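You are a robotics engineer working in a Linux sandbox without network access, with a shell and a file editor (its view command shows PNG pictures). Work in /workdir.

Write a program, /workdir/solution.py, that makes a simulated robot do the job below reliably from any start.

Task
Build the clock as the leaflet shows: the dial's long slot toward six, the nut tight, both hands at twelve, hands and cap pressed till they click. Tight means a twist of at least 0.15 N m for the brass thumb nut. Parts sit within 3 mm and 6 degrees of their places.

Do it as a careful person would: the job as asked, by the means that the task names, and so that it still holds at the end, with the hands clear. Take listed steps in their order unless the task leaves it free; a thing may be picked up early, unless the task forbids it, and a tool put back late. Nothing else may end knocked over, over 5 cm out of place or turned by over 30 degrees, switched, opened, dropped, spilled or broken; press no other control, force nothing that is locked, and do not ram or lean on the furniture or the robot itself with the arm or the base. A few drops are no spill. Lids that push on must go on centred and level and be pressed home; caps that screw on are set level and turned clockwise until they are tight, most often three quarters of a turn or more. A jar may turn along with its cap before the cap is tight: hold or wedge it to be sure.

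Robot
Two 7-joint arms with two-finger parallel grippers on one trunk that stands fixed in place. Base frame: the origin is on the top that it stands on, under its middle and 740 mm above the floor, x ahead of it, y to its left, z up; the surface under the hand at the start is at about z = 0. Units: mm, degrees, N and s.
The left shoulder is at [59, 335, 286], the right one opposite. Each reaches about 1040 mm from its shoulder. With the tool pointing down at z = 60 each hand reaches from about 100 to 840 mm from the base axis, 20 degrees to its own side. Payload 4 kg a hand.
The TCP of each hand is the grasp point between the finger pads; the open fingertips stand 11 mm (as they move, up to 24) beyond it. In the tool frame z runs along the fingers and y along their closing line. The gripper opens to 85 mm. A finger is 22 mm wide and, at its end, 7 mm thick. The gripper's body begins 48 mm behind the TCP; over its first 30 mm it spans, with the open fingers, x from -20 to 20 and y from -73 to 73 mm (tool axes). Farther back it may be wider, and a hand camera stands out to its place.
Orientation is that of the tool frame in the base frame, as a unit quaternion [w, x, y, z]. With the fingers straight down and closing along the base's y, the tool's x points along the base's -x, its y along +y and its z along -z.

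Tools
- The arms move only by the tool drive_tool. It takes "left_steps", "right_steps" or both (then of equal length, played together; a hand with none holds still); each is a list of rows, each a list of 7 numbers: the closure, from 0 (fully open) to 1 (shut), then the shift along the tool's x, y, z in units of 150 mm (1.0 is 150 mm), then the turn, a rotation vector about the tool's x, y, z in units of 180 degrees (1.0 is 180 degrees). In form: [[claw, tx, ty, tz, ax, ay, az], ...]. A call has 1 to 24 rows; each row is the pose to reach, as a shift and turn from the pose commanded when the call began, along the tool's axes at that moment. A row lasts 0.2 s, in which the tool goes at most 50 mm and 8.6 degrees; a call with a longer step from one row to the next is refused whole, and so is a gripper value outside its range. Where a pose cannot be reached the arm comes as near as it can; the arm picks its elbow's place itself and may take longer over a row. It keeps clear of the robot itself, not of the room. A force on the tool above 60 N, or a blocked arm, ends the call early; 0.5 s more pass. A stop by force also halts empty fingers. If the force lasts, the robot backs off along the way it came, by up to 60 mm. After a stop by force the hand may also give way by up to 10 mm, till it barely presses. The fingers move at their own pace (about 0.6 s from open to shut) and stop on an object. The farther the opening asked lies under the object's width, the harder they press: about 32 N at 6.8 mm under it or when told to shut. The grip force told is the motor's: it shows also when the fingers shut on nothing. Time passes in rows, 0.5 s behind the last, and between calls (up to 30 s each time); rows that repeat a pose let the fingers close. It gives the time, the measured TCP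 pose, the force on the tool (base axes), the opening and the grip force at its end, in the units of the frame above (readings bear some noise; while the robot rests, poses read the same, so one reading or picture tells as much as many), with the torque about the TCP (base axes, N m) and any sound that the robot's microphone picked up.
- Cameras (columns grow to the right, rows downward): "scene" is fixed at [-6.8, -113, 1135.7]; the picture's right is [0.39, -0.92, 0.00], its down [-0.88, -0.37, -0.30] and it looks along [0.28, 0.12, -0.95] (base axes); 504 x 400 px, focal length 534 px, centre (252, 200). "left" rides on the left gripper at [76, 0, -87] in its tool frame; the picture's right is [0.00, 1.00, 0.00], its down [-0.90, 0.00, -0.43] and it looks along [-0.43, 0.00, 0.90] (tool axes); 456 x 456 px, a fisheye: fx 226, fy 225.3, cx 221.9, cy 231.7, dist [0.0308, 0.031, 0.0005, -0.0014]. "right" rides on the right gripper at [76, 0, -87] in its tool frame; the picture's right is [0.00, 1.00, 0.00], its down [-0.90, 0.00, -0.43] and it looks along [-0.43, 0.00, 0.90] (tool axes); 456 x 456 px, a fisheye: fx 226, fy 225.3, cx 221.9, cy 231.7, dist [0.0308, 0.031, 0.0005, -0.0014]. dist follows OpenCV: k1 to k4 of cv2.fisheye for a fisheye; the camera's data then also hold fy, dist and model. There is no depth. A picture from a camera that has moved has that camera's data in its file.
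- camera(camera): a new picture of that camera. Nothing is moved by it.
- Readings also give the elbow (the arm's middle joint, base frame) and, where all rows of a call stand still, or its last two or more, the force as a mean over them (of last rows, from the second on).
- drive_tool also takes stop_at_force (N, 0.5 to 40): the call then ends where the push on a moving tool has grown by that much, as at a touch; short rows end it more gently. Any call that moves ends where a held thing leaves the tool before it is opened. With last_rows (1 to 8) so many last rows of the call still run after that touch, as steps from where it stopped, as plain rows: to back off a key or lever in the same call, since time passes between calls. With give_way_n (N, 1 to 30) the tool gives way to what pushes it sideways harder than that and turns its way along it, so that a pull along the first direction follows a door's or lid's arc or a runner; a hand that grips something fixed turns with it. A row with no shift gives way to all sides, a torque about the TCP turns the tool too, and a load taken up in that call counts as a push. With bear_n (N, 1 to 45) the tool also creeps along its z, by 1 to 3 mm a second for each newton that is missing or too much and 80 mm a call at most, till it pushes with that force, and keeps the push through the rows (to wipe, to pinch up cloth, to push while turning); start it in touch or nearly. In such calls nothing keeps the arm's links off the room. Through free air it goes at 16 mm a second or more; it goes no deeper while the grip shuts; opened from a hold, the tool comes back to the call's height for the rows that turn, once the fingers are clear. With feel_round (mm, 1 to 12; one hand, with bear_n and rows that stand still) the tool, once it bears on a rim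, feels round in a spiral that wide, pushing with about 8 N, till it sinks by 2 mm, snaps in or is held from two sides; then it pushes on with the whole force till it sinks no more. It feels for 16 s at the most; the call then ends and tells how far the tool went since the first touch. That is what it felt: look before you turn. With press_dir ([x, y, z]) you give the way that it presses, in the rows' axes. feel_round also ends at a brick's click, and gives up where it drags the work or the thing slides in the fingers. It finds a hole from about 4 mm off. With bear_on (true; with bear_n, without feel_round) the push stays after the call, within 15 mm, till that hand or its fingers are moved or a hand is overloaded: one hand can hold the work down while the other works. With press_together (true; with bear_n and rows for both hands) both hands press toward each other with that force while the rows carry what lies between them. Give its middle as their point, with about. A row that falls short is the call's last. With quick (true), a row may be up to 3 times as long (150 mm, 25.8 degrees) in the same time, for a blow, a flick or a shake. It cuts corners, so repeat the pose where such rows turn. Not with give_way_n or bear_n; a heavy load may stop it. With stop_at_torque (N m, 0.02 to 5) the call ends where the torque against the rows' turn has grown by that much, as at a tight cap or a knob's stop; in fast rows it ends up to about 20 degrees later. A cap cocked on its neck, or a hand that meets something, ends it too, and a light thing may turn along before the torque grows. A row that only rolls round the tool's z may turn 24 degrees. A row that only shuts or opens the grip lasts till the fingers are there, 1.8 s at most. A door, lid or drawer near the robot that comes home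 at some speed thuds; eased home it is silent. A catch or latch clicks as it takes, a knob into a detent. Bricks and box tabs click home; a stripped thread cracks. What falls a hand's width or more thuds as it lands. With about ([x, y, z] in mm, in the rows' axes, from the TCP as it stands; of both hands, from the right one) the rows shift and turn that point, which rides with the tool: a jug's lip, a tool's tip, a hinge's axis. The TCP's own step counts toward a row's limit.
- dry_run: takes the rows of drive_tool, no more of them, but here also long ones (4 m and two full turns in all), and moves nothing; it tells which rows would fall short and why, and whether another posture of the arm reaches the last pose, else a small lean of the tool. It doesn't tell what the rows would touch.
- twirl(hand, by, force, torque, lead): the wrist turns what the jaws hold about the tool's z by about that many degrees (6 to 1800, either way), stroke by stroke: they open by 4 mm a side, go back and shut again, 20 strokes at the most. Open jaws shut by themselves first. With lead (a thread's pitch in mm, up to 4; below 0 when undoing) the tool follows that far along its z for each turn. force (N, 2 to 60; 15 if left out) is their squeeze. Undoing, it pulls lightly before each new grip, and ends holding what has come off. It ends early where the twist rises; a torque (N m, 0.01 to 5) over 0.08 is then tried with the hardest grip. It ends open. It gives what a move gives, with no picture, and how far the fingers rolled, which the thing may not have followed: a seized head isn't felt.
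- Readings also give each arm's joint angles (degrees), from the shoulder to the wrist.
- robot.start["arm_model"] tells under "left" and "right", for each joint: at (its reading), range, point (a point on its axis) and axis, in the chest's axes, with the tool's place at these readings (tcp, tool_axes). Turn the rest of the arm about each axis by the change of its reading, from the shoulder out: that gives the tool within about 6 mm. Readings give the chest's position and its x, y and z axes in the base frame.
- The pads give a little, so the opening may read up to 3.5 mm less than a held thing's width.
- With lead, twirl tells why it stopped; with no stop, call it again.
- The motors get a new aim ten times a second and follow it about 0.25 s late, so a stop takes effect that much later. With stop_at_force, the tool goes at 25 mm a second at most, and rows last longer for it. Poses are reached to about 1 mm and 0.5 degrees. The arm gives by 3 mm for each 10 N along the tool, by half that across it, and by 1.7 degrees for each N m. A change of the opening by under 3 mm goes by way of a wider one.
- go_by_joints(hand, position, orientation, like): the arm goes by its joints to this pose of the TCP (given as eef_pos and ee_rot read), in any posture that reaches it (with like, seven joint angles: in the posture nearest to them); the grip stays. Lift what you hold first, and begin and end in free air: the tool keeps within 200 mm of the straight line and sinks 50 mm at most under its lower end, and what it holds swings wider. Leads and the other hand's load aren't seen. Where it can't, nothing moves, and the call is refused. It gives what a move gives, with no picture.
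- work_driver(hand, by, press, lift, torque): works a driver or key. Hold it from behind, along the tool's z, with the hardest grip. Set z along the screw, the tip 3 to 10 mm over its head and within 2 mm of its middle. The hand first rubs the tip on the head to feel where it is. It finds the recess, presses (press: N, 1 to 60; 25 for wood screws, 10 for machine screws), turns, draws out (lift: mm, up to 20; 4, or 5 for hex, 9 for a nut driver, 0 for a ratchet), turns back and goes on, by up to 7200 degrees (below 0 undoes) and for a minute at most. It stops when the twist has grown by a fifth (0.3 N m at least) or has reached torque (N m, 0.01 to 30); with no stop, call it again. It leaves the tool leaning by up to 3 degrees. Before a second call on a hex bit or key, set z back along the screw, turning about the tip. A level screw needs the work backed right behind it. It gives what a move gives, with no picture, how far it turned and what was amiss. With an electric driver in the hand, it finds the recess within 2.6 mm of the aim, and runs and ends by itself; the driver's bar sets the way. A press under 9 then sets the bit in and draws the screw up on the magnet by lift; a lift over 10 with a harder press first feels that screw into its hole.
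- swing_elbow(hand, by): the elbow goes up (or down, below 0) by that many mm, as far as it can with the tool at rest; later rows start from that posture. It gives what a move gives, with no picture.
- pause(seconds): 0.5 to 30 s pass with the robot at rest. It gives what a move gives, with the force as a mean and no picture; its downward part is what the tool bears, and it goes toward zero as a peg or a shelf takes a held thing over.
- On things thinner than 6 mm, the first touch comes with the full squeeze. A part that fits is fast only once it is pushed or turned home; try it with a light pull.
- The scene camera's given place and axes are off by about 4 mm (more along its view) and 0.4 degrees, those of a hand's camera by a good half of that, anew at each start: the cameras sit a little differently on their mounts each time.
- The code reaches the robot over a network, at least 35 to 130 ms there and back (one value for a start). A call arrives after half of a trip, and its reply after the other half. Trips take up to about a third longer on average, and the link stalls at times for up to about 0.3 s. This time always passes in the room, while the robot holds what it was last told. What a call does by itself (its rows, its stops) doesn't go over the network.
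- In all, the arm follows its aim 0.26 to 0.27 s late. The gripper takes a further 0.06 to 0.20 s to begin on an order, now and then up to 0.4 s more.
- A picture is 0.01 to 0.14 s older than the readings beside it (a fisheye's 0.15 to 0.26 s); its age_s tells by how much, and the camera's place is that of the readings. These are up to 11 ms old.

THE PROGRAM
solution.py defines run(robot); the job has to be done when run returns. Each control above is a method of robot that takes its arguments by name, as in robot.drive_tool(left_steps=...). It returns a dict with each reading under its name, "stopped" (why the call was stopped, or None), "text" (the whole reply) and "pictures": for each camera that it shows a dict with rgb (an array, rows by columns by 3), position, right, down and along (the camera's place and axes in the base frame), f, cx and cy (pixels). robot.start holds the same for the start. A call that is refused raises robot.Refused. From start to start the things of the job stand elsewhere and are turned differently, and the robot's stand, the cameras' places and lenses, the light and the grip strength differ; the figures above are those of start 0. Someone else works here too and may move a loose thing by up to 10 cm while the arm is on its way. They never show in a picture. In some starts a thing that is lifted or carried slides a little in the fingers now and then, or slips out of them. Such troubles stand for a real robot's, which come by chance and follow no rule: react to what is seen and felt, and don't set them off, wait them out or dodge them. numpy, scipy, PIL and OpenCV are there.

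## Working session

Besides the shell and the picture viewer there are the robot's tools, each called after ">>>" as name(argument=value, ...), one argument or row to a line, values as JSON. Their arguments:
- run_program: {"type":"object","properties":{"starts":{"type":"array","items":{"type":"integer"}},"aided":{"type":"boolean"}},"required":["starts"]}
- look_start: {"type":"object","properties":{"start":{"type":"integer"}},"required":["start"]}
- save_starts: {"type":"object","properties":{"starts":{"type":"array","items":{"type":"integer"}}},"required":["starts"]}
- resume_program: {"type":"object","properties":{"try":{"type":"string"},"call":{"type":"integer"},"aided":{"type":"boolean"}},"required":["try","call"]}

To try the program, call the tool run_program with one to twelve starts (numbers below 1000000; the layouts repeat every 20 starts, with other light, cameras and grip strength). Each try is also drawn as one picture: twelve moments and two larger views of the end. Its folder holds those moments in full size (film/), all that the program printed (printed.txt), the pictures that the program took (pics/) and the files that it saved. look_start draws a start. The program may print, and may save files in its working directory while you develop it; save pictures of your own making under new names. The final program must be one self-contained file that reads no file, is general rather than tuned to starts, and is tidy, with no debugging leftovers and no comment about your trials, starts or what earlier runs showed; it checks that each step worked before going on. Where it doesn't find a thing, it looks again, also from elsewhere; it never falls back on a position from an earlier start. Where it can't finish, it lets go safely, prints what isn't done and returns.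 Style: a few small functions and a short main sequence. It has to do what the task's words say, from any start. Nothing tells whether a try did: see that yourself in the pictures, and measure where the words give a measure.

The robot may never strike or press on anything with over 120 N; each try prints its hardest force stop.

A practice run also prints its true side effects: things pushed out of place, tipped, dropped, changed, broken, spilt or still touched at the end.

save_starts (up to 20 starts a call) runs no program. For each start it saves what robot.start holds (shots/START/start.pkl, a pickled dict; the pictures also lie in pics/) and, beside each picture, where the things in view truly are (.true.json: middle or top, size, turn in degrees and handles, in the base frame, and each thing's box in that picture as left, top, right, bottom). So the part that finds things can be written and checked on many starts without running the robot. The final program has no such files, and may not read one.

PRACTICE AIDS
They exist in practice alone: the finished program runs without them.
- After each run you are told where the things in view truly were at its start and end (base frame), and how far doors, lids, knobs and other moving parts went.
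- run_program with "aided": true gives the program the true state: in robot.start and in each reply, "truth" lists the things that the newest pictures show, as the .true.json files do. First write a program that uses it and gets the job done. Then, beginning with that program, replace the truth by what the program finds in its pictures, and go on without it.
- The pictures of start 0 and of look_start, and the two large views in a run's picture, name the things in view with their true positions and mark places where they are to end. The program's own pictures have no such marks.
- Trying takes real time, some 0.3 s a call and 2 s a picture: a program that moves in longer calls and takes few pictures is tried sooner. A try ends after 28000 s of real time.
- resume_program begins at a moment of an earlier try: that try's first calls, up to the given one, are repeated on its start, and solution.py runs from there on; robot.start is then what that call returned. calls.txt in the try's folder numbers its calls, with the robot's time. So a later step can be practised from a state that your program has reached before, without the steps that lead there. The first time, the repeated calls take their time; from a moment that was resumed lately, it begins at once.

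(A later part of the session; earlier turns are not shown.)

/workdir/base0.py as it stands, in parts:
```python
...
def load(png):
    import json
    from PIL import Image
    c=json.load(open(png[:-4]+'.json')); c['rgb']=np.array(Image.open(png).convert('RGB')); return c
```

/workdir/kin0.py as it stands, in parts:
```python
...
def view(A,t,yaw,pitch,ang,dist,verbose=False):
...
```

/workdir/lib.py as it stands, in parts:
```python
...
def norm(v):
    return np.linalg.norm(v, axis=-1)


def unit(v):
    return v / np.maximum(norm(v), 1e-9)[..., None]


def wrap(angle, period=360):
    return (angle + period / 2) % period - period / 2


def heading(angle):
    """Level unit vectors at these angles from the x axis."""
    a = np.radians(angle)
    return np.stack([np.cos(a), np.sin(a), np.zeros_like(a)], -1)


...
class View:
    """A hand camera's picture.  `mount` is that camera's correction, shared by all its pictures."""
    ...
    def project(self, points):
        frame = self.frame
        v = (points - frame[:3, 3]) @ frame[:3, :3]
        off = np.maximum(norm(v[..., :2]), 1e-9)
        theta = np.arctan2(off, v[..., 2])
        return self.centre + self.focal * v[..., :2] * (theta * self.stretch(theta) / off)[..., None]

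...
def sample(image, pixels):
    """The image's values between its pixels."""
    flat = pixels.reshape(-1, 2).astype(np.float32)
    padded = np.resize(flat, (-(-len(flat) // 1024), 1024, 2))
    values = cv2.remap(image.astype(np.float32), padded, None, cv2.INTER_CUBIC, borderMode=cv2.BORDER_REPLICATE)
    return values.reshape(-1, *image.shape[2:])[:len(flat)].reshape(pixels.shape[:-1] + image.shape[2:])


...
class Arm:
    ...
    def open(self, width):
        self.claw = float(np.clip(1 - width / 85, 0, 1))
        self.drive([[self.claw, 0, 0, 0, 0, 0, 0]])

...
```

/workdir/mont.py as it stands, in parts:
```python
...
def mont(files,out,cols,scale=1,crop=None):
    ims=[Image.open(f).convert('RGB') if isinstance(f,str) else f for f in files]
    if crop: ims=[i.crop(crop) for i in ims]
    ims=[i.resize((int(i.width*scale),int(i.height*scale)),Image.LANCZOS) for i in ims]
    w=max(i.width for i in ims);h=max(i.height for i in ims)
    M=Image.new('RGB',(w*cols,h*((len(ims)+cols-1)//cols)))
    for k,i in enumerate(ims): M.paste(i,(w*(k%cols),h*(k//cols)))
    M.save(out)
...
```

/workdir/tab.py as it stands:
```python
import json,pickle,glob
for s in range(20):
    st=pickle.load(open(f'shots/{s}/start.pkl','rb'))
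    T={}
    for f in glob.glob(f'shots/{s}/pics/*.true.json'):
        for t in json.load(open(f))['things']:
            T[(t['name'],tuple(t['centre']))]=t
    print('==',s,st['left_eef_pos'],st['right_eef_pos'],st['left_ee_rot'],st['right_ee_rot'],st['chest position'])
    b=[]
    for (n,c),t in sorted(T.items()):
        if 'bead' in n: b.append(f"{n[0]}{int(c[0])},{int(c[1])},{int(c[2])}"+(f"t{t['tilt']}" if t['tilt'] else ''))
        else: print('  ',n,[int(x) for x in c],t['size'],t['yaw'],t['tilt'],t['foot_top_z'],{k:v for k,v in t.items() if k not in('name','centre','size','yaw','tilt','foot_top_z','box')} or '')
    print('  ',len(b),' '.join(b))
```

```bash
cd /workdir && cat src/a_geo.py src/b_arm.py src/c_plan.py && cat build.py t/collect.py
```

```text
"""Builds the sand dollar clock: dial, nut, twelve beads, hour hand, minute hand, cap.

Lengths are in mm, angles in degrees, forces in N.  A pose is a 4 x 4 matrix in the base frame.
"""
import itertools
from dataclasses import dataclass

import cv2
import numpy as np
from scipy import ndimage
from scipy.optimize import least_squares
from scipy.spatial.transform import Rotation

X, Y, Z = np.eye(3)


class Trouble(Exception):
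    """A step did not work."""


# ---------------------------------------------------------------- geometry

def norm(v):
    return np.linalg.norm(v, axis=-1)


def unit(v):
    return v / np.maximum(norm(v), 1e-9)[..., None]


def wrap(angle, period=360):
    return (angle + period / 2) % period - period / 2


def heading(angle):
    """Level unit vectors at these angles from the x axis."""
    a = np.radians(angle)
    return np.stack([np.cos(a), np.sin(a), np.zeros_like(a)], -1)


def bearing(v):
    return np.degrees(np.arctan2(v[..., 1], v[..., 0]))


def angle_between(a, b):
    return np.degrees(np.arccos(np.clip(np.sum(unit(a) * unit(b), -1), -1, 1)))


def pose(shift=(0, 0, 0), turn=(0, 0, 0)):
    """The pose with this origin and this rotation vector."""
    m = np.eye(4)
    m[:3, :3] = Rotation.from_rotvec(np.array(turn, float), degrees=True).as_matrix()
    m[:3, 3] = shift
    return m


def turn_of(m):
    return Rotation.from_matrix(m[..., :3, :3]).as_rotvec(degrees=True)


def inverse(m):
    return np.linalg.inv(m)


def apply(m, points):
    return points @ np.swapaxes(m[..., :3, :3], -1, -2) + (m[..., None, :3, 3] if m.ndim > 2 else m[:3, 3])


def shifted(m, by):
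    m = m.copy()
    m[..., :3, 3] += by
    return m


def pointing(yaw, lean=0.0, toward=0.0):
    """A tool that points down, its camera facing along yaw, its wrist leaning toward a bearing."""
    return pose(turn=lean * heading(toward + 90)) @ pose(turn=yaw * Z) @ pose(turn=180 * Y)


def aimed(attitude, target, at=(0, 0, 0)):
    """The tool pose with this attitude that has the target at the point `at` of the tool frame."""
    m = attitude.copy()
    m[..., :3, 3] = target - attitude[..., :3, :3] @ np.array(at, float)
    return m


def circle(radius, z=0.0, count=24):
    return radius * heading(np.arange(count) * 360 / count) + z * Z


def grid(*axes):
    return np.stack(np.meshgrid(*axes, indexing='ij'), -1).reshape(-1, len(axes)).astype(float)


# ---------------------------------------------------------------- pictures

class View:
    """A hand camera's picture.  `mount` is that camera's correction, shared by all its pictures."""

    def __init__(self, picture, mount):
        self.rgb = np.asarray(picture['rgb'], np.float32)
        self.given = pose(picture['position'])
        self.given[:3, :3] = np.array([picture['right'], picture['down'], picture['along']]).T
        self.focal = np.array([picture['f'], picture['fy']])
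        self.centre = np.array([picture['cx'], picture['cy']])
        self.dist = np.array(picture['dist'])
        self.mount = mount

    @property
    def frame(self):
        return self.given @ pose(self.mount[:3], self.mount[3:])

    @property
    def origin(self):
        return self.frame[:3, 3]

    def stretch(self, theta):
        return 1 + np.polyval([*self.dist[::-1], 0], theta ** 2)

    def project(self, points):
        frame = self.frame
        v = (points - frame[:3, 3]) @ frame[:3, :3]
        off = np.maximum(norm(v[..., :2]), 1e-9)
        theta = np.arctan2(off, v[..., 2])
        return self.centre + self.focal * v[..., :2] * (theta * self.stretch(theta) / off)[..., None]

    def rays(self, pixels):
        v = (pixels - self.centre) / self.focal
        theta = norm(v)
        for _ in range(10):
            theta = norm(v) / self.stretch(theta)
        return np.concatenate([unit(v) * np.sin(theta)[..., None], np.cos(theta)[..., None]], -1) @ self.frame[:3, :3].T

    def hit(self, pixels, z):
        """Where these pixels' rays meet the level plane at height z."""
        rays, origin = self.rays(pixels), self.origin
        return origin + rays * ((z - origin[2]) / np.minimum(rays[..., 2], -1e-3))[..., None]


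def sample(image, pixels):
    """The image's values between its pixels."""
    flat = pixels.reshape(-1, 2).astype(np.float32)
    padded = np.resize(flat, (-(-len(flat) // 1024), 1024, 2))
    values = cv2.remap(image.astype(np.float32), padded, None, cv2.INTER_CUBIC, borderMode=cv2.BORDER_REPLICATE)
    return values.reshape(-1, *image.shape[2:])[:len(flat)].reshape(pixels.shape[:-1] + image.shape[2:])


# ---------------------------------------------------------------- the arms

UPPER_ARM, FOREARM, WRIST_TO_TCP = 420.8, 314.3, 309.5
CAMERA = np.array([76.0, 0.0, -87.0])
SWIVELS = np.arange(-75, 76, 12.5)


def tip_reach(width):
    """How far the fingertips stand beyond the TCP at this opening."""
    return np.sqrt(57.15 ** 2 - (width / 2 - 6) ** 2) - 32.85


def zyz(m):
    """Both sets of Euler angles of rotation matrices, along a new last but one axis."""
    a = np.degrees(np.stack([np.arctan2(m[..., 1, 2], m[..., 0, 2]), np.arccos(np.clip(m[..., 2, 2], -1, 1)),
                             np.arctan2(m[..., 2, 1], -m[..., 2, 0])], -1))
    return np.stack([a, wrap(a * [1, -1, 1] + [180, 0, 180])], -2)


class Arm:
    """One arm with its gripper and camera.  `shared` holds the robot's latest reply."""

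    def __init__(self, robot, name, shared):
        self.robot, self.name, self.shared = robot, name, shared
        model = robot.start['arm_model'][name]
        self.side = 1 if name == 'left' else -1
        self.limit = np.array(model['range'])
        self.shoulder = np.array(robot.start['chest position']) + [*model['point'][0][:2], 0]
        self.signs = np.array([-1, 1, 1, 1, 1, 1, 1]) * np.where(np.arange(7) % 2, 1, self.side)
        self.mount = np.zeros(6)
        self.claw = 0.0

    def read(self, key):
        return np.array(self.shared['reply'][f'{self.name}_{key}'], float)

    @property
    def tool(self):
        m = pose(self.read('eef_pos'))
        m[:3, :3] = Rotation.from_quat(np.roll(self.read('ee_rot'), -1)).as_matrix()
        return m

    @property
    def width(self):
        return float(self.read('gripper_width'))

    def call(self, control, **arguments):
        self.shared['reply'] = getattr(self.robot, control)(**arguments)
        return self.shared['reply']

    def postures(self, tools):
        """Joint angles (poses, postures, 7) for tool poses, and each posture's room to its limits."""
        wrist = (tools[:, :3, 3] - WRIST_TO_TCP * tools[:, :3, 2] - self.shoulder)[:, None]
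        span = np.clip(norm(wrist), 150, 734)[..., None]
        along = (UPPER_ARM ** 2 - FOREARM ** 2 + span ** 2) / (2 * span)
        side = unit(np.cross(Z, wrist))
        swing = heading(SWIVELS)
        outward = swing[:, :1] * np.cross(unit(wrist), side) + swing[:, 1:2] * side
        elbow = along * unit(wrist) + np.sqrt(np.maximum(UPPER_ARM ** 2 - along ** 2, 1)) * outward
        upper, fore = unit(elbow), unit(wrist - elbow)
        hinge = unit(np.cross(upper, fore))
        first = zyz(np.stack([np.cross(hinge, upper), hinge, upper], -1))
        last = zyz(np.stack([np.cross(hinge, fore), hinge, fore], -2) @ (tools[:, None, :3, :3] * [-1, -1, 1]))
        q = np.zeros((len(tools), len(SWIVELS), 2, 2, 7))
        q[..., :3], q[..., 4:] = first[:, :, :, None], last[:, :, None]
        q[..., 3] = angle_between(upper, fore)[..., None, None]
        q = (q * self.signs).reshape(len(tools), -1, 7)
        room = np.minimum(q - self.limit[:, 0], self.limit[:, 1] - q)
        room[..., 3] = np.minimum(room[..., 3] * 2, q[..., 3] - 18)
        return q, np.minimum(room.min(-1), np.repeat(elbow[..., 2], 4, 1) / 4)

    def tools_at(self, joints):
        """The tool poses at these joint angles."""
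        m = np.tile(pose(self.shoulder), (len(joints), 1, 1))
        for i, length in enumerate([0, UPPER_ARM, 0, FOREARM, 0, WRIST_TO_TCP, 0]):
            turn = np.outer(joints[:, i] * self.signs[i], Y if i % 2 else Z)
            m[:, :3, :3] = m[:, :3, :3] @ Rotation.from_rotvec(turn, degrees=True).as_matrix()
            m[:, :3, 3] += length * m[:, :3, 2]
        return m @ pose(turn=180 * Z)

    def rows(self, goal, pace=40.0, count=1):
        """Rows of drive_tool along the straight line to a pose, at most `pace` long each."""
        change = inverse(self.tool) @ goal
        shift, turn = change[:3, 3], turn_of(change)
        count = int(np.ceil(max(count, norm(shift) / pace, norm(turn) / 7)))
        return [[self.claw, *(shift * k / count / 150), *(turn * k / count / 180)] for k in range(1, count + 1)]

    def drive(self, rows, **options):
        rows = np.array(rows, float).tolist()
        return self.call('drive_tool', **{f'{self.name}_steps': rows}, **options)

    def line(self, goal, pace=40.0, **options):
        """Moves straight to a pose; tells whether something stopped the hand."""
        while True:
            rows = self.rows(goal, pace)
            stopped = self.drive(rows[:24], **options)['stopped']
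            if stopped or len(rows) <= 24 or not np.any(np.abs(self.rows(goal, pace)[-1]) < np.abs(rows[-1]) - .05):
                return bool(stopped)

    def miss(self, goal):
        """How far the tool is from a pose; a degree counts as a mm."""
        change = inverse(self.tool) @ goal
        return max(norm(change[:3, 3]), norm(turn_of(change)))

    def settle(self, goal, within=0.25):
        """Moves to a nearby pose and trims away what the readings show to be left."""
        for _ in range(4):
            if self.miss(goal) < within or self.line(goal):
                break

    def open(self, width):
        self.claw = float(np.clip(1 - width / 85, 0, 1))
        self.drive([[self.claw, 0, 0, 0, 0, 0, 0]])

    def look(self):
        return View(self.robot.camera(camera=self.name)['pictures'][self.name], self.mount)

    def swing(self, goal, joints):
        quaternion = np.roll(Rotation.from_matrix(goal[:3, :3]).as_quat(), 1)
        return self.call('go_by_joints', hand=self.name, position=goal[:3, 3].tolist(),
                         orientation=quaternion.tolist(), like=joints.tolist())


# ---------------------------------------------------------------- keeping clear

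def solid(centre, top, half=(0, 0), radius=0.0, yaw=0.0):
    """An upright prism on the table: a rectangle with these half sizes, grown by a radius."""
    return [centre[0], centre[1], half[0], half[1], radius, yaw, top]


ROBOT_SOLIDS = [solid((0, 0), 55, radius=54), solid((-20, 0), 110, (92, 20), 14), solid((-60, 0), 700, (60, 0), 28),
                solid((50, 330), 340, (10, 0), 56), solid((50, -330), 340, (10, 0), 56)]


def distance_to(solids, points):
    """Each point's distance to the nearest solid or the table; below zero inside."""
    nearest = points[..., 2].copy()
    for x, y, half_x, half_y, radius, yaw, top in solids:
        c, s, _ = heading(yaw)
        dx, dy = points[..., 0] - x, points[..., 1] - y
        u, v = np.abs(c * dx + s * dy) - half_x, np.abs(c * dy - s * dx) - half_y
        aside = np.hypot(np.maximum(u, 0), np.maximum(v, 0)) + np.minimum(np.maximum(u, v), 0) - radius
        above = points[..., 2] - top
        outside = np.hypot(np.maximum(aside, 0), np.maximum(above, 0))
        nearest = np.minimum(nearest, outside + np.minimum(np.maximum(aside, above), 0))
    return nearest


def hand_spheres(width):
    """Spheres (x, y, z, radius) in the tool frame that outline fingers, linkage, camera and wrist."""
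    tip, gap = tip_reach(width), width / 2
    half = np.vstack([grid([-11, 0, 11], [gap, gap + 7], [tip], [0]),
                      grid([-10, 10], [gap + 1, gap + 7], [tip - 11, tip - 24], [1.5]),
                      grid([-7, 7], [gap + 8], [tip - 43], [10]),
                      grid([-7, 7], [gap + 20], [tip - 60], [13]),
                      grid([0], [44 + gap / 4], [-58, -80], [22]),
                      grid([62], [28], [-160], [28])])
    return np.vstack([half, half * [1, -1, 1, 1], grid([0], [0], [-90, -130, -180, -240, -310], [48]),
                      [[*CAMERA, 14], [84, 0, -103, 26], [50, 0, -120, 25]]])


def clearance(tools, width, solids):
    spheres = hand_spheres(width)
    return (distance_to(solids, apply(tools, spheres[:, :3])) - spheres[:, 3]).min(-1)


def lean_of(tools):
    return angle_between(tools[..., :3, 2], -Z)


def posture_costs(arm, routes, travel=1 / 40):
    """Joint angles at the start of each route (a few poses linked by straight lines) and their cost."""
    count, length = routes.shape[:2]
    joints, room = arm.postures(routes.reshape(-1, 4, 4))
    joints, room = joints.reshape(count, length, -1, 7), room.reshape(count, length, -1).min(1)
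    jump = np.abs(joints - joints[:, :1]).max((1, 3))
    cost = (np.maximum(28 - room, 0) / 5 + np.repeat(np.abs(SWIVELS), 4) / 40 + np.maximum(jump - 30, 0) / 15
            + np.maximum(15 - np.abs(joints[..., 5]).min(1), 0) / 5
            + np.abs(joints[:, 0] - arm.read('joint angles')).max(-1) * travel)
    return joints[:, 0], np.where((room > 7) & (jump < 90), cost, np.inf)


def swing_to(arm, goal, joints, solids):
    """Takes the hand to a pose, over the top if the direct way is not clear; tells whether it got there."""
    here, now = arm.tool, arm.read('joint angles')
    steps = np.linspace(0, 1, 25)
    change = inverse(here) @ goal
    straight = np.array([here @ pose(change[:3, 3] * t, turn_of(change) * t) for t in steps])
    wanted = min(clearance(np.array([here, goal]), arm.width, solids).min() - 1, 25)
    if np.abs(joints - now).max() < 35 and clearance(straight, arm.width, solids).min() > wanted:
        arm.line(goal)
        return arm.miss(goal) < 5
    for height in (115, 150, 200, 260):
        start, end = (shifted(m, max(height - m[2, 3], 0) * Z) for m in (here, goal))
        options, room = arm.postures(np.array([start, end]))
        ends = [options[i, np.abs(options[i] - q).sum(-1).argmin()] for i, q in enumerate((now, joints))]
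        way = arm.tools_at(ends[0] + np.outer(steps, ends[1] - ends[0]))
        if clearance(way, arm.width, solids).min() > min(wanted, 20) and way[:, 2, 3].min() > 100:
            break
    if start[2, 3] > here[2, 3] + 3:
        arm.line(start)
    try:
        arm.swing(end, ends[1])
    except arm.robot.Refused:
        return False
    if arm.miss(end) < 5 and end[2, 3] > goal[2, 3] + 1:
        arm.line(goal)
    return arm.miss(goal) < 5


def go(arm, routes, costs, solids):
    """Takes the hand to the start of the cheapest route that it can follow; returns that route's index."""
    routes = np.array(routes)
    routes = routes[:, None] if routes.ndim == 3 else routes
    costs = np.array(np.broadcast_to(costs, len(routes)), float)
    for _ in range(5):
        usable = np.flatnonzero(np.isfinite(costs))
        if not len(usable):
            break
        joints, effort = posture_costs(arm, routes[usable])
        total = effort + costs[usable, None]
        i, j = np.unravel_index(total.argmin(), total.shape)
        if not np.isfinite(total[i, j]):
            break
        chosen = usable[i]
        if swing_to(arm, routes[chosen, 0], joints[i, j], solids):
            return chosen
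        costs += 8 * np.exp(-norm(turn_of(inverse(routes[chosen, 0]) @ routes[:, 0])) / 40)
    raise Trouble(f'the {arm.name} hand cannot get there')


LEANS = [(0, 0)] + list(itertools.product((12, 24, 36, 48), range(0, 360, 30)))
ATTITUDES = np.array([pointing(yaw, *lean) for yaw in range(0, 360, 20) for lean in LEANS])


def look_at(arm, target, at, solids, yaw=None):
    """A picture with the target at the point `at` of the tool frame, from a clear and easy pose."""
    tools = aimed(ATTITUDES, target, at)
    costs = np.where(clearance(tools, arm.width, solids) > 12, lean_of(tools) / 5, np.inf)
    if yaw is not None:
        costs += angle_between(-tools[:, :3, 0], heading(yaw)) / 6
    go(arm, tools, costs, solids)
    return arm.look()


def park(arm, solids):
    """Takes a hand out of the other one's way."""
    spot = np.array([330, 520 * arm.side, 260])
    if norm(arm.tool[:3, 3] - spot) > 40:
        tools = aimed(ATTITUDES, spot)
        go(arm, tools, lean_of(tools) / 3, solids)
import sys,glob
src=''.join(open(f).read() for f in sorted(glob.glob('src/*.py')))
open('lib.py','w').write(src)
for f in sys.argv[1:]: src+='\n\n'+open(f).read()
open('solution.py','w').write(src)
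import json
PX={'477,261': ((131, 142), (100, 179), (327, 117), (73, 71)), '420,186': ((218, 309), (73, 238), (330, 233), (87, 105)), '496,221': ((188, 179), (134, 173), (237, 174), (110, 140)), '367,83': ((212, 179), (126, 180), (222, 324), (93, 136)), '465,282': ((166, 173), (75, 313), (300, 212), (95, 123)), '428,335': ((175, 216), (83, 298), (216, 185), (115, 143)), '429,164': ((126, 179), (80, 149), (282, 243), (62, 37)), '374,-36': ((91, 286), (55, 152), (259, 175), (89, 33)), '518,165': ((143, 226), (115, 193), (309, 192), (112, 88)), '441,130': ((156, 148), (57, 222), (198, 189), (115, 103)), '421,436': ((132, 221), (110, 309), (241, 291), (103, 57)), '450,306': ((247, 218), (154, 224), (334, 139), (105, 34)), '437,324': ((253, 194), (113, 166), (309, 120), (63, 95)), '445,115': ((88, 275), (58, 141), (247, 180), (100, 25)), '489,332': ((147, 184), (102, 263), (235, 342), (88, 46)), '376,-20': ((121, 319), (123, 253), (272, 184), (65, 94)), '405,218': ((175, 270), (62, 127), (234, 250), (52, 80)), '448,103': ((194, 177), (123, 268), (273, 270), (118, 46)), '411,206': ((105, 194), (6, 264), (259, 271), (87, 94))}
def run(robot):
    sh={'reply':robot.start}; L=Arm(robot,'left',sh); R=Arm(robot,'right',sh)
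    T=robot.start['truth']; log=[]
    b=np.array([t for t in T if 'oak' in t['name']][0]['centre']); b[2]=22
    d=np.array([t for t in T if 'dial' in t['name']][0]['centre'])
    S=ROBOT_SOLIDS+[solid(b,22,radius=127),solid(b,70,radius=20),solid(d,41,radius=77),solid((d[0]+105+500,0),130,(500,2000)),solid((d[0]+240+500,0),320,(500,2000)),solid((0,0),25,(2000,2000))]
    def look(A,tag,*a,**k):
        try: v=look_at(A,*a,**k)
        except Trouble as e: print(tag,e); return
        log.append([tag,A.name,v.given[:3,3].tolist(),np.array(a[0]).tolist(),A.tool.tolist()])
    key=str(round(robot.start['left_eef_pos'][0]))+','+str(round(robot.start['left_eef_pos'][1]))
    parts={n:np.array([d[0]+100-v*1.2,d[1]+230-u*1.2,10]) for n,(u,v) in zip(('cap','minute','hour','nut'),PX[key])}
    for A,B in ((L,R),(R,L)):
        park(B,S)
        for p in ([(380,330),(170,470),(130,130),(380,30)] if A is L else [(170,-150),(380,-300),(350,-570),(130,-560)]):
            look(A,'over',np.array([*p,0.]),(50,0,220),S)
        for yaw,at in ((0,(76,0,130)),(60,(40,0,110)),(120,(76,0,80)),(180,(76,0,150)),(240,(40,0,110)),(300,(76,0,80))):
            look(A,'cal',b,at,S,yaw)
        A.open(32)
        if A is L:
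            beads=sorted([t for t in T if 'bead' in t['name']],key=lambda t:(-t['tilt'],'green' in t['name']))
            todo=[(t['name'].split()[0],np.array(t['centre'])) for t in beads[:4]+beads[-2:]]
        else: todo=list(parts.items())
        for n,p in todo:
            for at in ((76,0,55),(0,0,60)): look(A,n,p,at,S)
        A.open(85)
    for at in ((76,0,100),(30,0,90)): look(R,'dial',d,at,S)
    json.dump(log,open('log.json','w'))
    if key=='477,261':
        g=R.tool
        for k in range(12):
            step=[0.3,0.3,0.3,-.3,-.3,-.3,.1,.1,.1,1,-1,0][k]
            R.drive([[0,step/150,0,0,0,0,0]]); m=inverse(g)@R.tool; print(step,m[:3,3].round(2),turn_of(m).round(2))
```

```bash
cd /workdir && python3 -c "
import pickle,json,glob
for f in sorted(glob.glob('shots/0/**/*.true.json',recursive=True))[:1]:
    for t in json.load(open(f)) if isinstance(json.load(open(f)),list) else json.load(open(f)).values(): print(t)
"; cat mont.py dv.py; ls shots/0 shots/0/pics start0/pics; cat data/009_start0/printed.txt | head -20
```

```text
0.0
[{'name': 'oak clock back', 'centre': [266.0, -74.0, 33.0], 'size': [250.0, 275.0, 67.0], 'yaw': -98.0, 'tilt': 0, 'foot_top_z': [0.0, 67.0], 'box': [-53, -35, 117, 172]}, {'name': 'orange glass bead', 'centre': [374.0, 392.0, 10.0], 'size': [18.0, 18.0, 19.0], 'yaw': -69.0, 'tilt': 0, 'foot_top_z': [0.0, 19.0], 'box': [302, 110, 319, 123]}, {'name': 'green glass bead', 'centre': [417.0, 334.0, 10.0], 'size': [18.0, 18.0, 19.0], 'yaw': 152.0, 'tilt': 0, 'foot_top_z': [0.0, 19.0], 'box': [264, 136, 278, 149]}, {'name': 'green glass bead', 'centre': [120.0, 146.0, 10.0], 'size': [18.0, 18.0, 19.0], 'yaw': 112.0, 'tilt': 0, 'foot_top_z': [0.0, 19.0], 'box': [136, -41, 149, -34]}, {'name': 'blue glass bead', 'centre': [445.0, 139.0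, 19.0], 'size': [18.0, 18.0, 19.0], 'yaw': -90.0, 'tilt': 0, 'foot_top_z': [9.0, 28.0], 'box': [131, 157, 146, 171]}, {'name': 'green glass bead', 'centre': [209.0, 229.0, 10.0], 'size': [18.0, 18.0, 19.0], 'yaw': 162.0, 'tilt': 0, 'foot_top_z': [0.0, 19.0], 'box': [190, -6, 205, 11]}, {'name': 'green glass bead', 'centre': [486.0, 57.0, 10.0], 'size': [18.0, 18.0, 19.0], 'yaw': 160.0, 'tilt': 0, 'foot_top_z': [0.0, 19.0], 'box': [90, 185, 105, 198]}, {'name': 'blue glass bead', 'centre': [387.0, 271.0, 19.0], 'size': [18.0, 18.0, 19.0], 'yaw': -90.0, 'tilt': 0, 'foot_top_z': [9.0, 28.0], 'box': [222, 114, 235, 127]}, {'name': 'green glass bead', 'centre': [208.0, 138.0, 10.0], 'size': [18.0, 18.0, 19.0], 'yaw': 48.0, 'tilt': 0, 'foot_top_z': [0.0, 19.0], 'box': [124, -1, 145, 18]}, {'name': 'green glass bead', 'centre': [307.0, 329.0, 10.0], 'size': [18.0, 18.0, 19.0], 'yaw': -13.0, 'tilt': 0, 'foot_top_z': [0.0, 19.0], 'box': [261, 59, 278, 75]}, {'name': 'blue glass bead', 'centre': [193.0, 288.0, 10.0], 'size': [18.0, 18.0, 19.0], 'yaw': 42.0, 'tilt': 0, 'foot_top_z': [0.0, 19.0], 'box': [233, -16, 249, 1]}, {'name': 'green glass bead', 'centre': [247.0, 332.0, 10.0], 'size': [18.0, 18.0, 19.0], 'yaw': 88.0, 'tilt': 0, 'foot_top_z': [0.0, 19.0], 'box': [264, 20, 281, 37]}, {'name': 'green glass bead', 'centre': [288.0, 391.0, 10.0], 'size': [18.0, 18.0, 19.0], 'yaw': 4.0, 'tilt': 0, 'foot_top_z': [0.0, 19.0], 'box': [303, 51, 321, 69]}, {'name': 'sand dollar dial', 'centre': [413.0, -395.0, 38.0], 'size': [150.0, 150.0, 4.0], 'yaw': -90.0, 'tilt': 0, 'foot_top_z': [36.0, 40.0], 'box': [-57, 166, -45, 210]}, {'name': 'brass thumb nut', 'centre': [429.0, -253.0, 17.0], 'size': [24.0, 24.0, 9.0], 'yaw': 113.0, 'tilt': 0, 'foot_top_z': [12.0, 21.0], 'box': [-32, 169, -20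, 184]}, {'name': 'short hour hand', 'centre': [363.0, -539.0, 3.0], 'size': [16.0, 58.0, 6.0], 'yaw': 39.0, 'tilt': 0, 'foot_top_z': [0.0, 7.0]}]
import sys
from PIL import Image
def mont(files,out,cols,scale=1,crop=None):
    ims=[Image.open(f).convert('RGB') if isinstance(f,str) else f for f in files]
    if crop: ims=[i.crop(crop) for i in ims]
    ims=[i.resize((int(i.width*scale),int(i.height*scale)),Image.LANCZOS) for i in ims]
    w=max(i.width for i in ims);h=max(i.height for i in ims)
    M=Image.new('RGB',(w*cols,h*((len(ims)+cols-1)//cols)))
    for k,i in enumerate(ims): M.paste(i,(w*(k%cols),h*(k//cols)))
    M.save(out)
if __name__=='__main__':
    mont(sys.argv[4:],sys.argv[1],int(sys.argv[2]),float(sys.argv[3]))
from lib0 import *
from PIL import Image, ImageDraw
from mont import mont
import glob
np.set_printoptions(precision=2,suppress=True,linewidth=160)
def pics(run): return sorted(glob.glob(f'runs/{run}*/pics/*.png'))[3:]
def zoom(c,uv,dist,half=20,res=.1,grid=True):
    """pinhole view centred on pixel uv, scaled in mm at given distance, world-up upward"""
    d=rays(c,uv)[0]; r=np.cross(d,[0,0,1.]); r/=np.linalg.norm(r); u=np.cross(r,d)
    g=np.arange(-half,half,res); U,V=np.meshgrid(g,-g)
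    P=np.array(c['position'])+d*dist+U[...,None]*r+V[...,None]*u
    m=proj(c,P).astype(np.float32)
    im=Image.fromarray(cv2.remap(c['rgb'],m[...,0],m[...,1],cv2.INTER_CUBIC))
    if grid:
        D=ImageDraw.Draw(im)
        for k in range(-int(half),int(half)):
            x=(k+half)/res; l=10 if k%5==0 else 4
            D.line([x,0,x,l],fill='cyan'); D.line([0,x,l,x],fill='cyan')
    return im,np.degrees(np.arcsin(-d[2]))
def zoomz(c,uv,z,**k):
    p=hit(c,uv,z)[0]; im,el=zoom(c,uv,np.linalg.norm(p-c['position']),**k); print(p,'elev',round(el,1),'dist',np.linalg.norm(p-c['position']).round(1)); return im
shots/0:
pics
start.pkl

shots/0/pics:
000_left.json
000_left.png
000_left.true.json
000_right.json
000_right.png
000_right.true.json
000_scene.json
000_scene.png
000_scene.true.json

start0/pics:
000_left.json
000_left.png
000_right.json
000_right.png
000_scene.json
000_scene.png
0.3 [ 0.19  0.07 -0.1 ] [-0.    0.   -0.11]
0.3 [1.27 0.04 0.29] [-0.    0.   -0.11]
0.3 [1.14 0.1  0.39] [-0.    0.   -0.11]
-0.3 [1.14 0.1  0.29] [-0.    0.   -0.11]
-0.3 [1.14 0.1  0.29] [-0.    0.   -0.11]
-0.3 [0.1  0.03 0.2 ] [-0.  0.  0.]
0.1 [0.19 0.07 0.1 ] [-0.    0.   -0.11]
0.1 [1.24 0.98 0.09] [-0.  0.  0.]
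0.1 [1.18 0.86 0.09] [-0.    0.   -0.11]
1 [ 2.22  0.92 -0.01] [-0.    0.   -0.11]
-1 [ 1.21 -0.09  0.29] [-0.    0.   -0.11]
0 [1.36 0.07 0.19] [-0.    0.   -0.11]
```

View /workdir/start0/pics/000_scene.png

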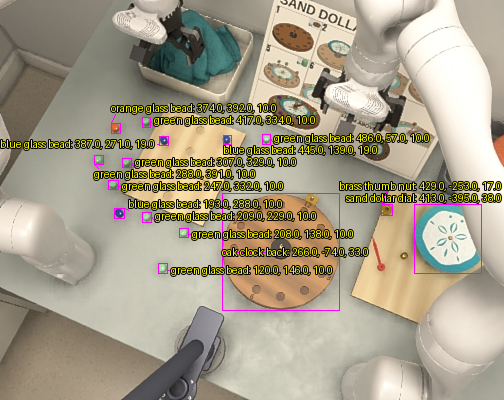

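```bash
cd /workdir && cat > dd.py <<'EOF'
import json,glob,numpy as np
from PIL import Image, ImageDraw
from lib import *
from mont import mont
np.set_printoptions(precision=2,suppress=True,linewidth=160)
def loadpic(f,mount=None):
    c=json.load(open(f[:-4]+'.json')); c['rgb']=np.array(Image.open(f).convert('RGB'))
    v=View(c,np.zeros(6) if mount is None else mount); v.file=f; return v
def run9(s):
    d=f'data/009_start{s}'; log=json.load(open(d+'/log.json')); fs=sorted(glob.glob(d+'/pics/*.png'))[3:]
    assert len(fs)==len(log)
    M={'left':np.zeros(6),'right':np.zeros(6)}; out=[]
    for f,l in zip(fs,log):
        v=loadpic(f,M[l[1]]); v.tag,v.arm,v.target,v.tool=l[0],l[1],np.array(l[3]),np.array(l[4]); out.append(v)
    return out
def img(v): return Image.fromarray(np.clip(v.rgb if hasattr(v,'rgb') else v,0,255).astype(np.uint8))
def overlay(v,pts,scale=2,crop=None,col='red'):
    im=img(v); 
    if crop is None: crop=(0,0,im.width,im.height)
    im=im.crop(crop); im=im.resize((im.width*scale,im.height*scale),Image.BICUBIC); D=ImageDraw.Draw(im)
    for p,c in (pts if isinstance(pts,list) else [(pts,col)]):
        for x,y in np.reshape(p,(-1,2)):
            x=(x+.5-crop[0])*scale;y=(y+.5-crop[1])*scale; D.point([x,y],fill=c); D.point([x+1,y],fill=c)
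    return im
def around(v,p,half):
    u=v.project(np.array(p,float)).round().astype(int); return (u[0]-half,u[1]-half,u[0]+half,u[1]+half)
EOF
python3 build.py && python3 -c "
from dd import *
V=run9(0); c=[v for v in V if v.tag=='cal' and v.arm=='left']
mont([img(v) for v in c],'v/a.png',3)
print(json.load(open(c[0].file[:-4]+'.json')))
"
```

```text
{'position': [266.2, -74.7, 240.5], 'right': [0.0028, 1.0, -0.0022], 'down': [0.9027, -0.0015, 0.4302], 'along': [0.4302, -0.0032, -0.9027], 'f': 226.0, 'cx': 221.9, 'cy': 231.7, 'fy': 225.3, 'dist': [0.0308, 0.031, 0.0005, -0.0014], 'model': 'fisheye', 'age_s': 0.17}
```

View /workdir/v/a.png

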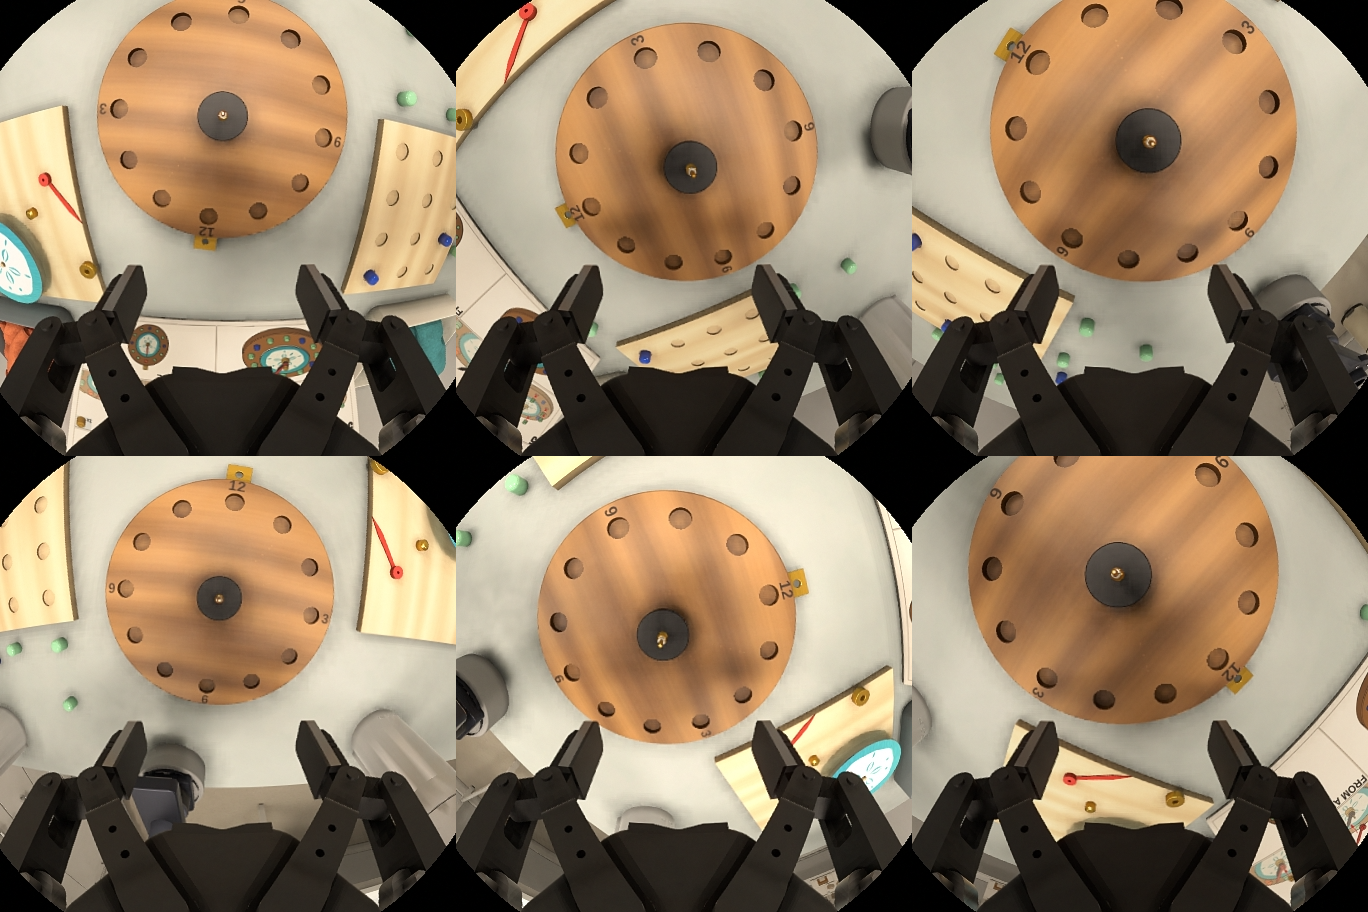

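```bash
cd /workdir && cat > t/fitcal.py <<'EOF'
import sys; sys.path.insert(0,'.')
from dd import *
def plan(view,centre,half,z,step):
    g=np.arange(-half,half+1e-6,step)
    P=np.stack(np.meshgrid(centre[0]+g,centre[1]+g,[z],indexing='ij'),-1)[:,:,0]
    return P,sample(view.rgb,view.project(P))
def rough(view,centre,half=60):
    P,im=plan(view,centre,half+125,22,2.)
    L=np.log(im[...,0]+20)
    blob=ndimage.gaussian_filter(L,8)-ndimage.gaussian_filter(L,2.5)
    blob=np.clip(blob,-.1,.1)
    best=(-9,)
    for yaw in range(0,30,2):
        ring=(105*heading(yaw+30*np.arange(12))[:,:2]/2).round().astype(int)
        s=sum(np.roll(blob,-r,(0,1)) for r in ring)[62:-62,62:-62]
        i=np.unravel_index(s.argmax(),s.shape)
        best=max(best,(s.max(),*P[62:-62,62:-62][i][:2],yaw))
    return np.array(best[1:]),best[0]
def edges(view,pts,out,reach):
    u=view.project(pts); t=view.project(pts+.1*np.cross(Z,out))-u; n=unit(t[...,::-1]*[1,-1]); n*=np.sign(np.sum(n*(view.project(pts+.1*out)-u),-1))[...,None]
    s=np.arange(-reach,reach+.01,.25)
    prof=sample(view.rgb,u[:,None]+s[:,None]*n[:,None])
    return u,n,s,prof
def find(view,pts,out,reach,kind):
    u,n,s,prof=edges(view,pts,out,reach+1)
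    val=prof.mean(-1) if kind!='rim' else prof[...,2]
    g=ndimage.gaussian_filter1d(val,2,axis=1,order=1)[:,4:-4]; s=s[4:-4]
    k=g.argmax(1); ok=(k>0)&(k<len(s)-1); k=np.clip(k,1,len(s)-2); r=np.arange(len(k))
    a,b,c=g[r,k-1],g[r,k],g[r,k+1]
    off=s[k]+.25*.5*(a-c)/np.minimum(a-2*b+c,-1e-6)
    ok&=(norm(u-view.centre)<240)&(u.min(1)>4)&(u.max(1)<451)&(b>.5)
    return u+off[:,None]*n,n,ok
def model(p):
    x,y,yaw,z,ring,rs,R,hz,hr=p
    c=np.array([x,y,0]); o=heading(np.arange(16)*22.5)
    S=(c+z*Z+ring*heading(yaw+30*np.arange(12))[:,None]+rs*o).reshape(-1,3)
    o2=heading(np.arange(48)*7.5)
    return [(S,np.tile(o,(12,1)),'s'),(c+z*Z+R*o2,o2,'rim'),(c+hz*Z+hr*o2,o2,'hub')]
for s in map(int,sys.argv[1:]):
  for arm in ('left','right'):
    V=[v for v in run9(s) if v.tag=='cal' and v.arm==arm]
    rs=[rough(v,v.target,110) for v in V]
    b=rs[-1][0]
    V=[v for v,r in zip(V,rs) if norm(r[0][:2]-b[:2])<15]
    rs=[r for r in rs if norm(r[0][:2]-b[:2])<15]
    mount=V[0].mount
    p=np.array([*np.mean([r[0][:2] for r in rs],0),b[2],22,105,9.7,125,33,20.]); 
    for it,reach in enumerate((5,4,3,2,1.5,1.5)):
        obs=[]
        for v,r in zip(V,rs):
            q=p.copy()
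            if it==0: q[:3]=r[0]; q[2]=p[2]+wrap(q[2]-p[2],30)
            for j,(pts,out,kind) in enumerate(model(q)):
                e,n,ok=find(v,pts,out,reach,kind)
                if kind!='s': ok&=np.sum((pts-v.origin)*out,-1)>0
                obs.append((v,j,e,n,ok))
        def res(x):
            mount[:]=x[:6]; m=model(x[6:])
            return np.concatenate([np.sum((v.project(m[j][0])-e)*n,-1)[ok] for v,j,e,n,ok in obs])
        f=least_squares(res,np.r_[mount,p],loss='cauchy',f_scale=.3 if it>1 else 1); p=f.x[6:]; r=res(f.x)
    print(s,arm,len(V),'mount',mount,'p',p,'mad',np.median(np.abs(r)).round(3),len(r))
    print('    sd',np.sqrt(np.diag(np.linalg.inv(f.jac.T@f.jac)))*.2)
EOF
time python3 t/fitcal.py 0 6 8 15 17 18; python3 tab.py 2>/dev/null | grep -i oak | head -20
```

```text
0 left 6 mount [ -0.15  23.76 -48.48  -0.07   0.5   -0.04] p [253.93 -73.15  17.69  75.34 108.92   8.98 124.79  89.15  22.08] mad 0.268 874
    sd [0.07 1.96 4.13 0.02 0.03 0.06 0.02 0.02 0.07 4.56 0.12 0.03 0.14 4.59 0.03]
0 right 6 mount [  0.76 -29.6   69.23  -0.15   0.25  -0.49] p [252.87 -73.1   22.2  -53.06 100.46   9.46 124.5  -41.82  22.35] mad 0.203 1618
    sd [0.07 2.43 5.13 0.02 0.02 0.04 0.01 0.01 0.04 5.67 0.06 0.01 0.07 5.63 0.04]
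6 left 5 mount [  1.03   8.28 -16.83  -0.36   0.24  -0.35] p [ 232.15 -106.32    0.1    36.71  100.29    9.39  124.36   48.91   22.21] mad 0.147 1262
    sd [0.06 1.51 3.19 0.02 0.02 0.04 0.02 0.02 0.04 3.53 0.06 0.01 0.07 3.53 0.04]
6 right 6 mount [ -0.2   10.33 -20.12  -0.49   0.09  -0.04] p [ 233.35 -106.53   -0.03   45.65  100.25    9.48  124.32   58.11   22.12] mad 0.191 1490
    sd [0.06 2.03 4.2  0.02 0.02 0.04 0.03 0.03 0.04 4.67 0.05 0.01 0.07 4.66 0.04]
8 left 6 mount [ 1.03  1.85 -4.23  0.04  0.02  0.12] p [ 249.35 -143.13   26.93   23.35   99.68    9.38  123.59   35.75   22.01] mad 0.142 1633
    sd [0.05 1.64 3.43 0.01 0.02 0.03 0.01 0.01 0.04 3.83 0.05 0.01 0.07 3.85 0.03]
8 right 6 mount [  0.19 -27.24  52.94  -0.08  -0.34   0.18] p [ 248.36 -143.72   26.46  -40.15  101.36    9.56  125.63  -27.87   22.42] mad 0.217 1623
    sd [0.07 2.35 4.87 0.02 0.02 0.04 0.02 0.02 0.05 5.45 0.07 0.01 0.08 5.45 0.04]
15 left 4 mount [-1.7   1.87  1.64 -0.44  0.07 -0.14] p [ 307.1  -204.38   29.99   24.14  100.16    9.48  124.27   36.05   22.16] mad 0.16 979
    sd [0.08 0.15 0.19 0.02 0.03 0.05 0.04 0.06 0.05 0.26 0.08 0.01 0.1  0.29 0.05]
15 right 6 mount [ 2.54 -7.03 12.74  0.    0.13 -0.04] p [ 306.44 -205.05    0.1     7.47   99.71    9.39  123.78   19.6    22.06] mad 0.179 1426
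    sd [0.05 2.12 4.44 0.02 0.02 0.04 0.04 0.04 0.04 4.92 0.06 0.01 0.07 4.93 0.04]
17 left 6 mount [ 2.06 -5.14 11.9  -0.03  0.3   0.28] p [ 372.52 -146.91   25.76    6.3   100.58    9.42  124.72   18.76   22.22] mad 0.154 1635
    sd [ 0.05  4.88 10.17  0.02  0.02  0.05  0.02  0.01  0.05 11.29  0.05  0.01  0.07 11.33  0.04]
17 right 6 mount [  1.96  22.13 -38.49   0.3    0.05   0.34] p [ 372.29 -148.13   -4.6    69.27   99.78    9.45  123.62   81.68   22.01] mad 0.186 1623
    sd [0.06 1.82 3.81 0.01 0.02 0.04 0.01 0.01 0.04 4.21 0.05 0.01 0.07 4.2  0.03]
18 left 6 mount [ -0.63   8.78 -22.21  -0.07  -0.09   0.04] p [351.22 -29.52   0.02  47.32  99.71   9.31 123.62  58.94  22.17] mad 0.168 1627
    sd [0.06 1.22 2.58 0.01 0.02 0.03 0.01 0.01 0.04 2.86 0.05 0.01 0.06 2.89 0.04]
18 right 6 mount [  1.56   8.33 -15.62  -0.2    0.29  -0.33] p [351.93 -30.25   0.45  40.38 100.07   9.42 124.08  53.15  22.06] mad 0.181 1618
    sd [0.06 2.07 4.34 0.01 0.02 0.03 0.01 0.01 0.04 4.89 0.07 0.01 0.09 4.9  0.04]
   oak clock back [266, -74, 33] [250.0, 275.0, 67.0] -98.0 0 [0.0, 67.0] 
   oak clock back [364, -130, 33] [250.0, 275.0, 67.0] -90.0 0 [0.0, 67.0] 
   oak clock back [281, -96, 33] [250.0, 275.0, 67.0] 95.0 0 [0.0, 67.0] 
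   oak clock back [364, -130, 33] [250.0, 275.0, 67.0] -90.0 0 [0.0, 67.0] 
   oak clock back [314, -80, 33] [250.0, 275.0, 67.0] -90.0 0 [0.0, 67.0] 
   oak clock back [314, -46, 33] [250.0, 275.0, 67.0] -90.0 0 [0.0, 67.0] 
   oak clock back [264, -130, 33] [250.0, 275.0, 67.0] -90.0 0 [0.0, 67.0] 
   oak clock back [364, -180, 33] [250.0, 275.0, 67.0] -90.0 0 [0.0, 67.0] 
   oak clock back [261, -144, 33] [250.0, 275.0, 67.0] -93.0 0 [0.0, 67.0] 
   oak clock back [364, -130, 33] [250.0, 275.0, 67.0] -90.0 0 [0.0, 67.0] 
   oak clock back [364, -30, 33] [250.0, 275.0, 67.0] -90.0 0 [0.0, 67.0] 
   oak clock back [364, -80, 33] [250.0, 275.0, 67.0] -90.0 0 [0.0, 67.0] 
   oak clock back [367, -25, 33] [250.0, 275.0, 67.0] -90.0 0 [0.0, 67.0] 
   oak clock back [364, -130, 33] [250.0, 275.0, 67.0] -90.0 0 [0.0, 67.0] 
   oak clock back [364, -130, 33] [250.0, 275.0, 67.0] -90.0 0 [0.0, 67.0] 
   oak clock back [364, -230, 33] [250.0, 275.0, 67.0] -90.0 0 [0.0, 67.0] 
   oak clock back [364, -30, 33] [250.0, 275.0, 67.0] -90.0 0 [0.0, 67.0] 
   oak clock back [360, -146, 33] [250.0, 275.0, 67.0] 86.0 0 [0.0, 67.0] 
   oak clock back [364, -30, 33] [250.0, 275.0, 67.0] -90.0 0 [0.0, 67.0] 
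   oak clock back [364, -130, 33] [250.0, 275.0, 67.0] -90.0 0 [0.0, 67.0] 
real	0m18.784s
user	0m31.434s
sys	0m0.424s
```

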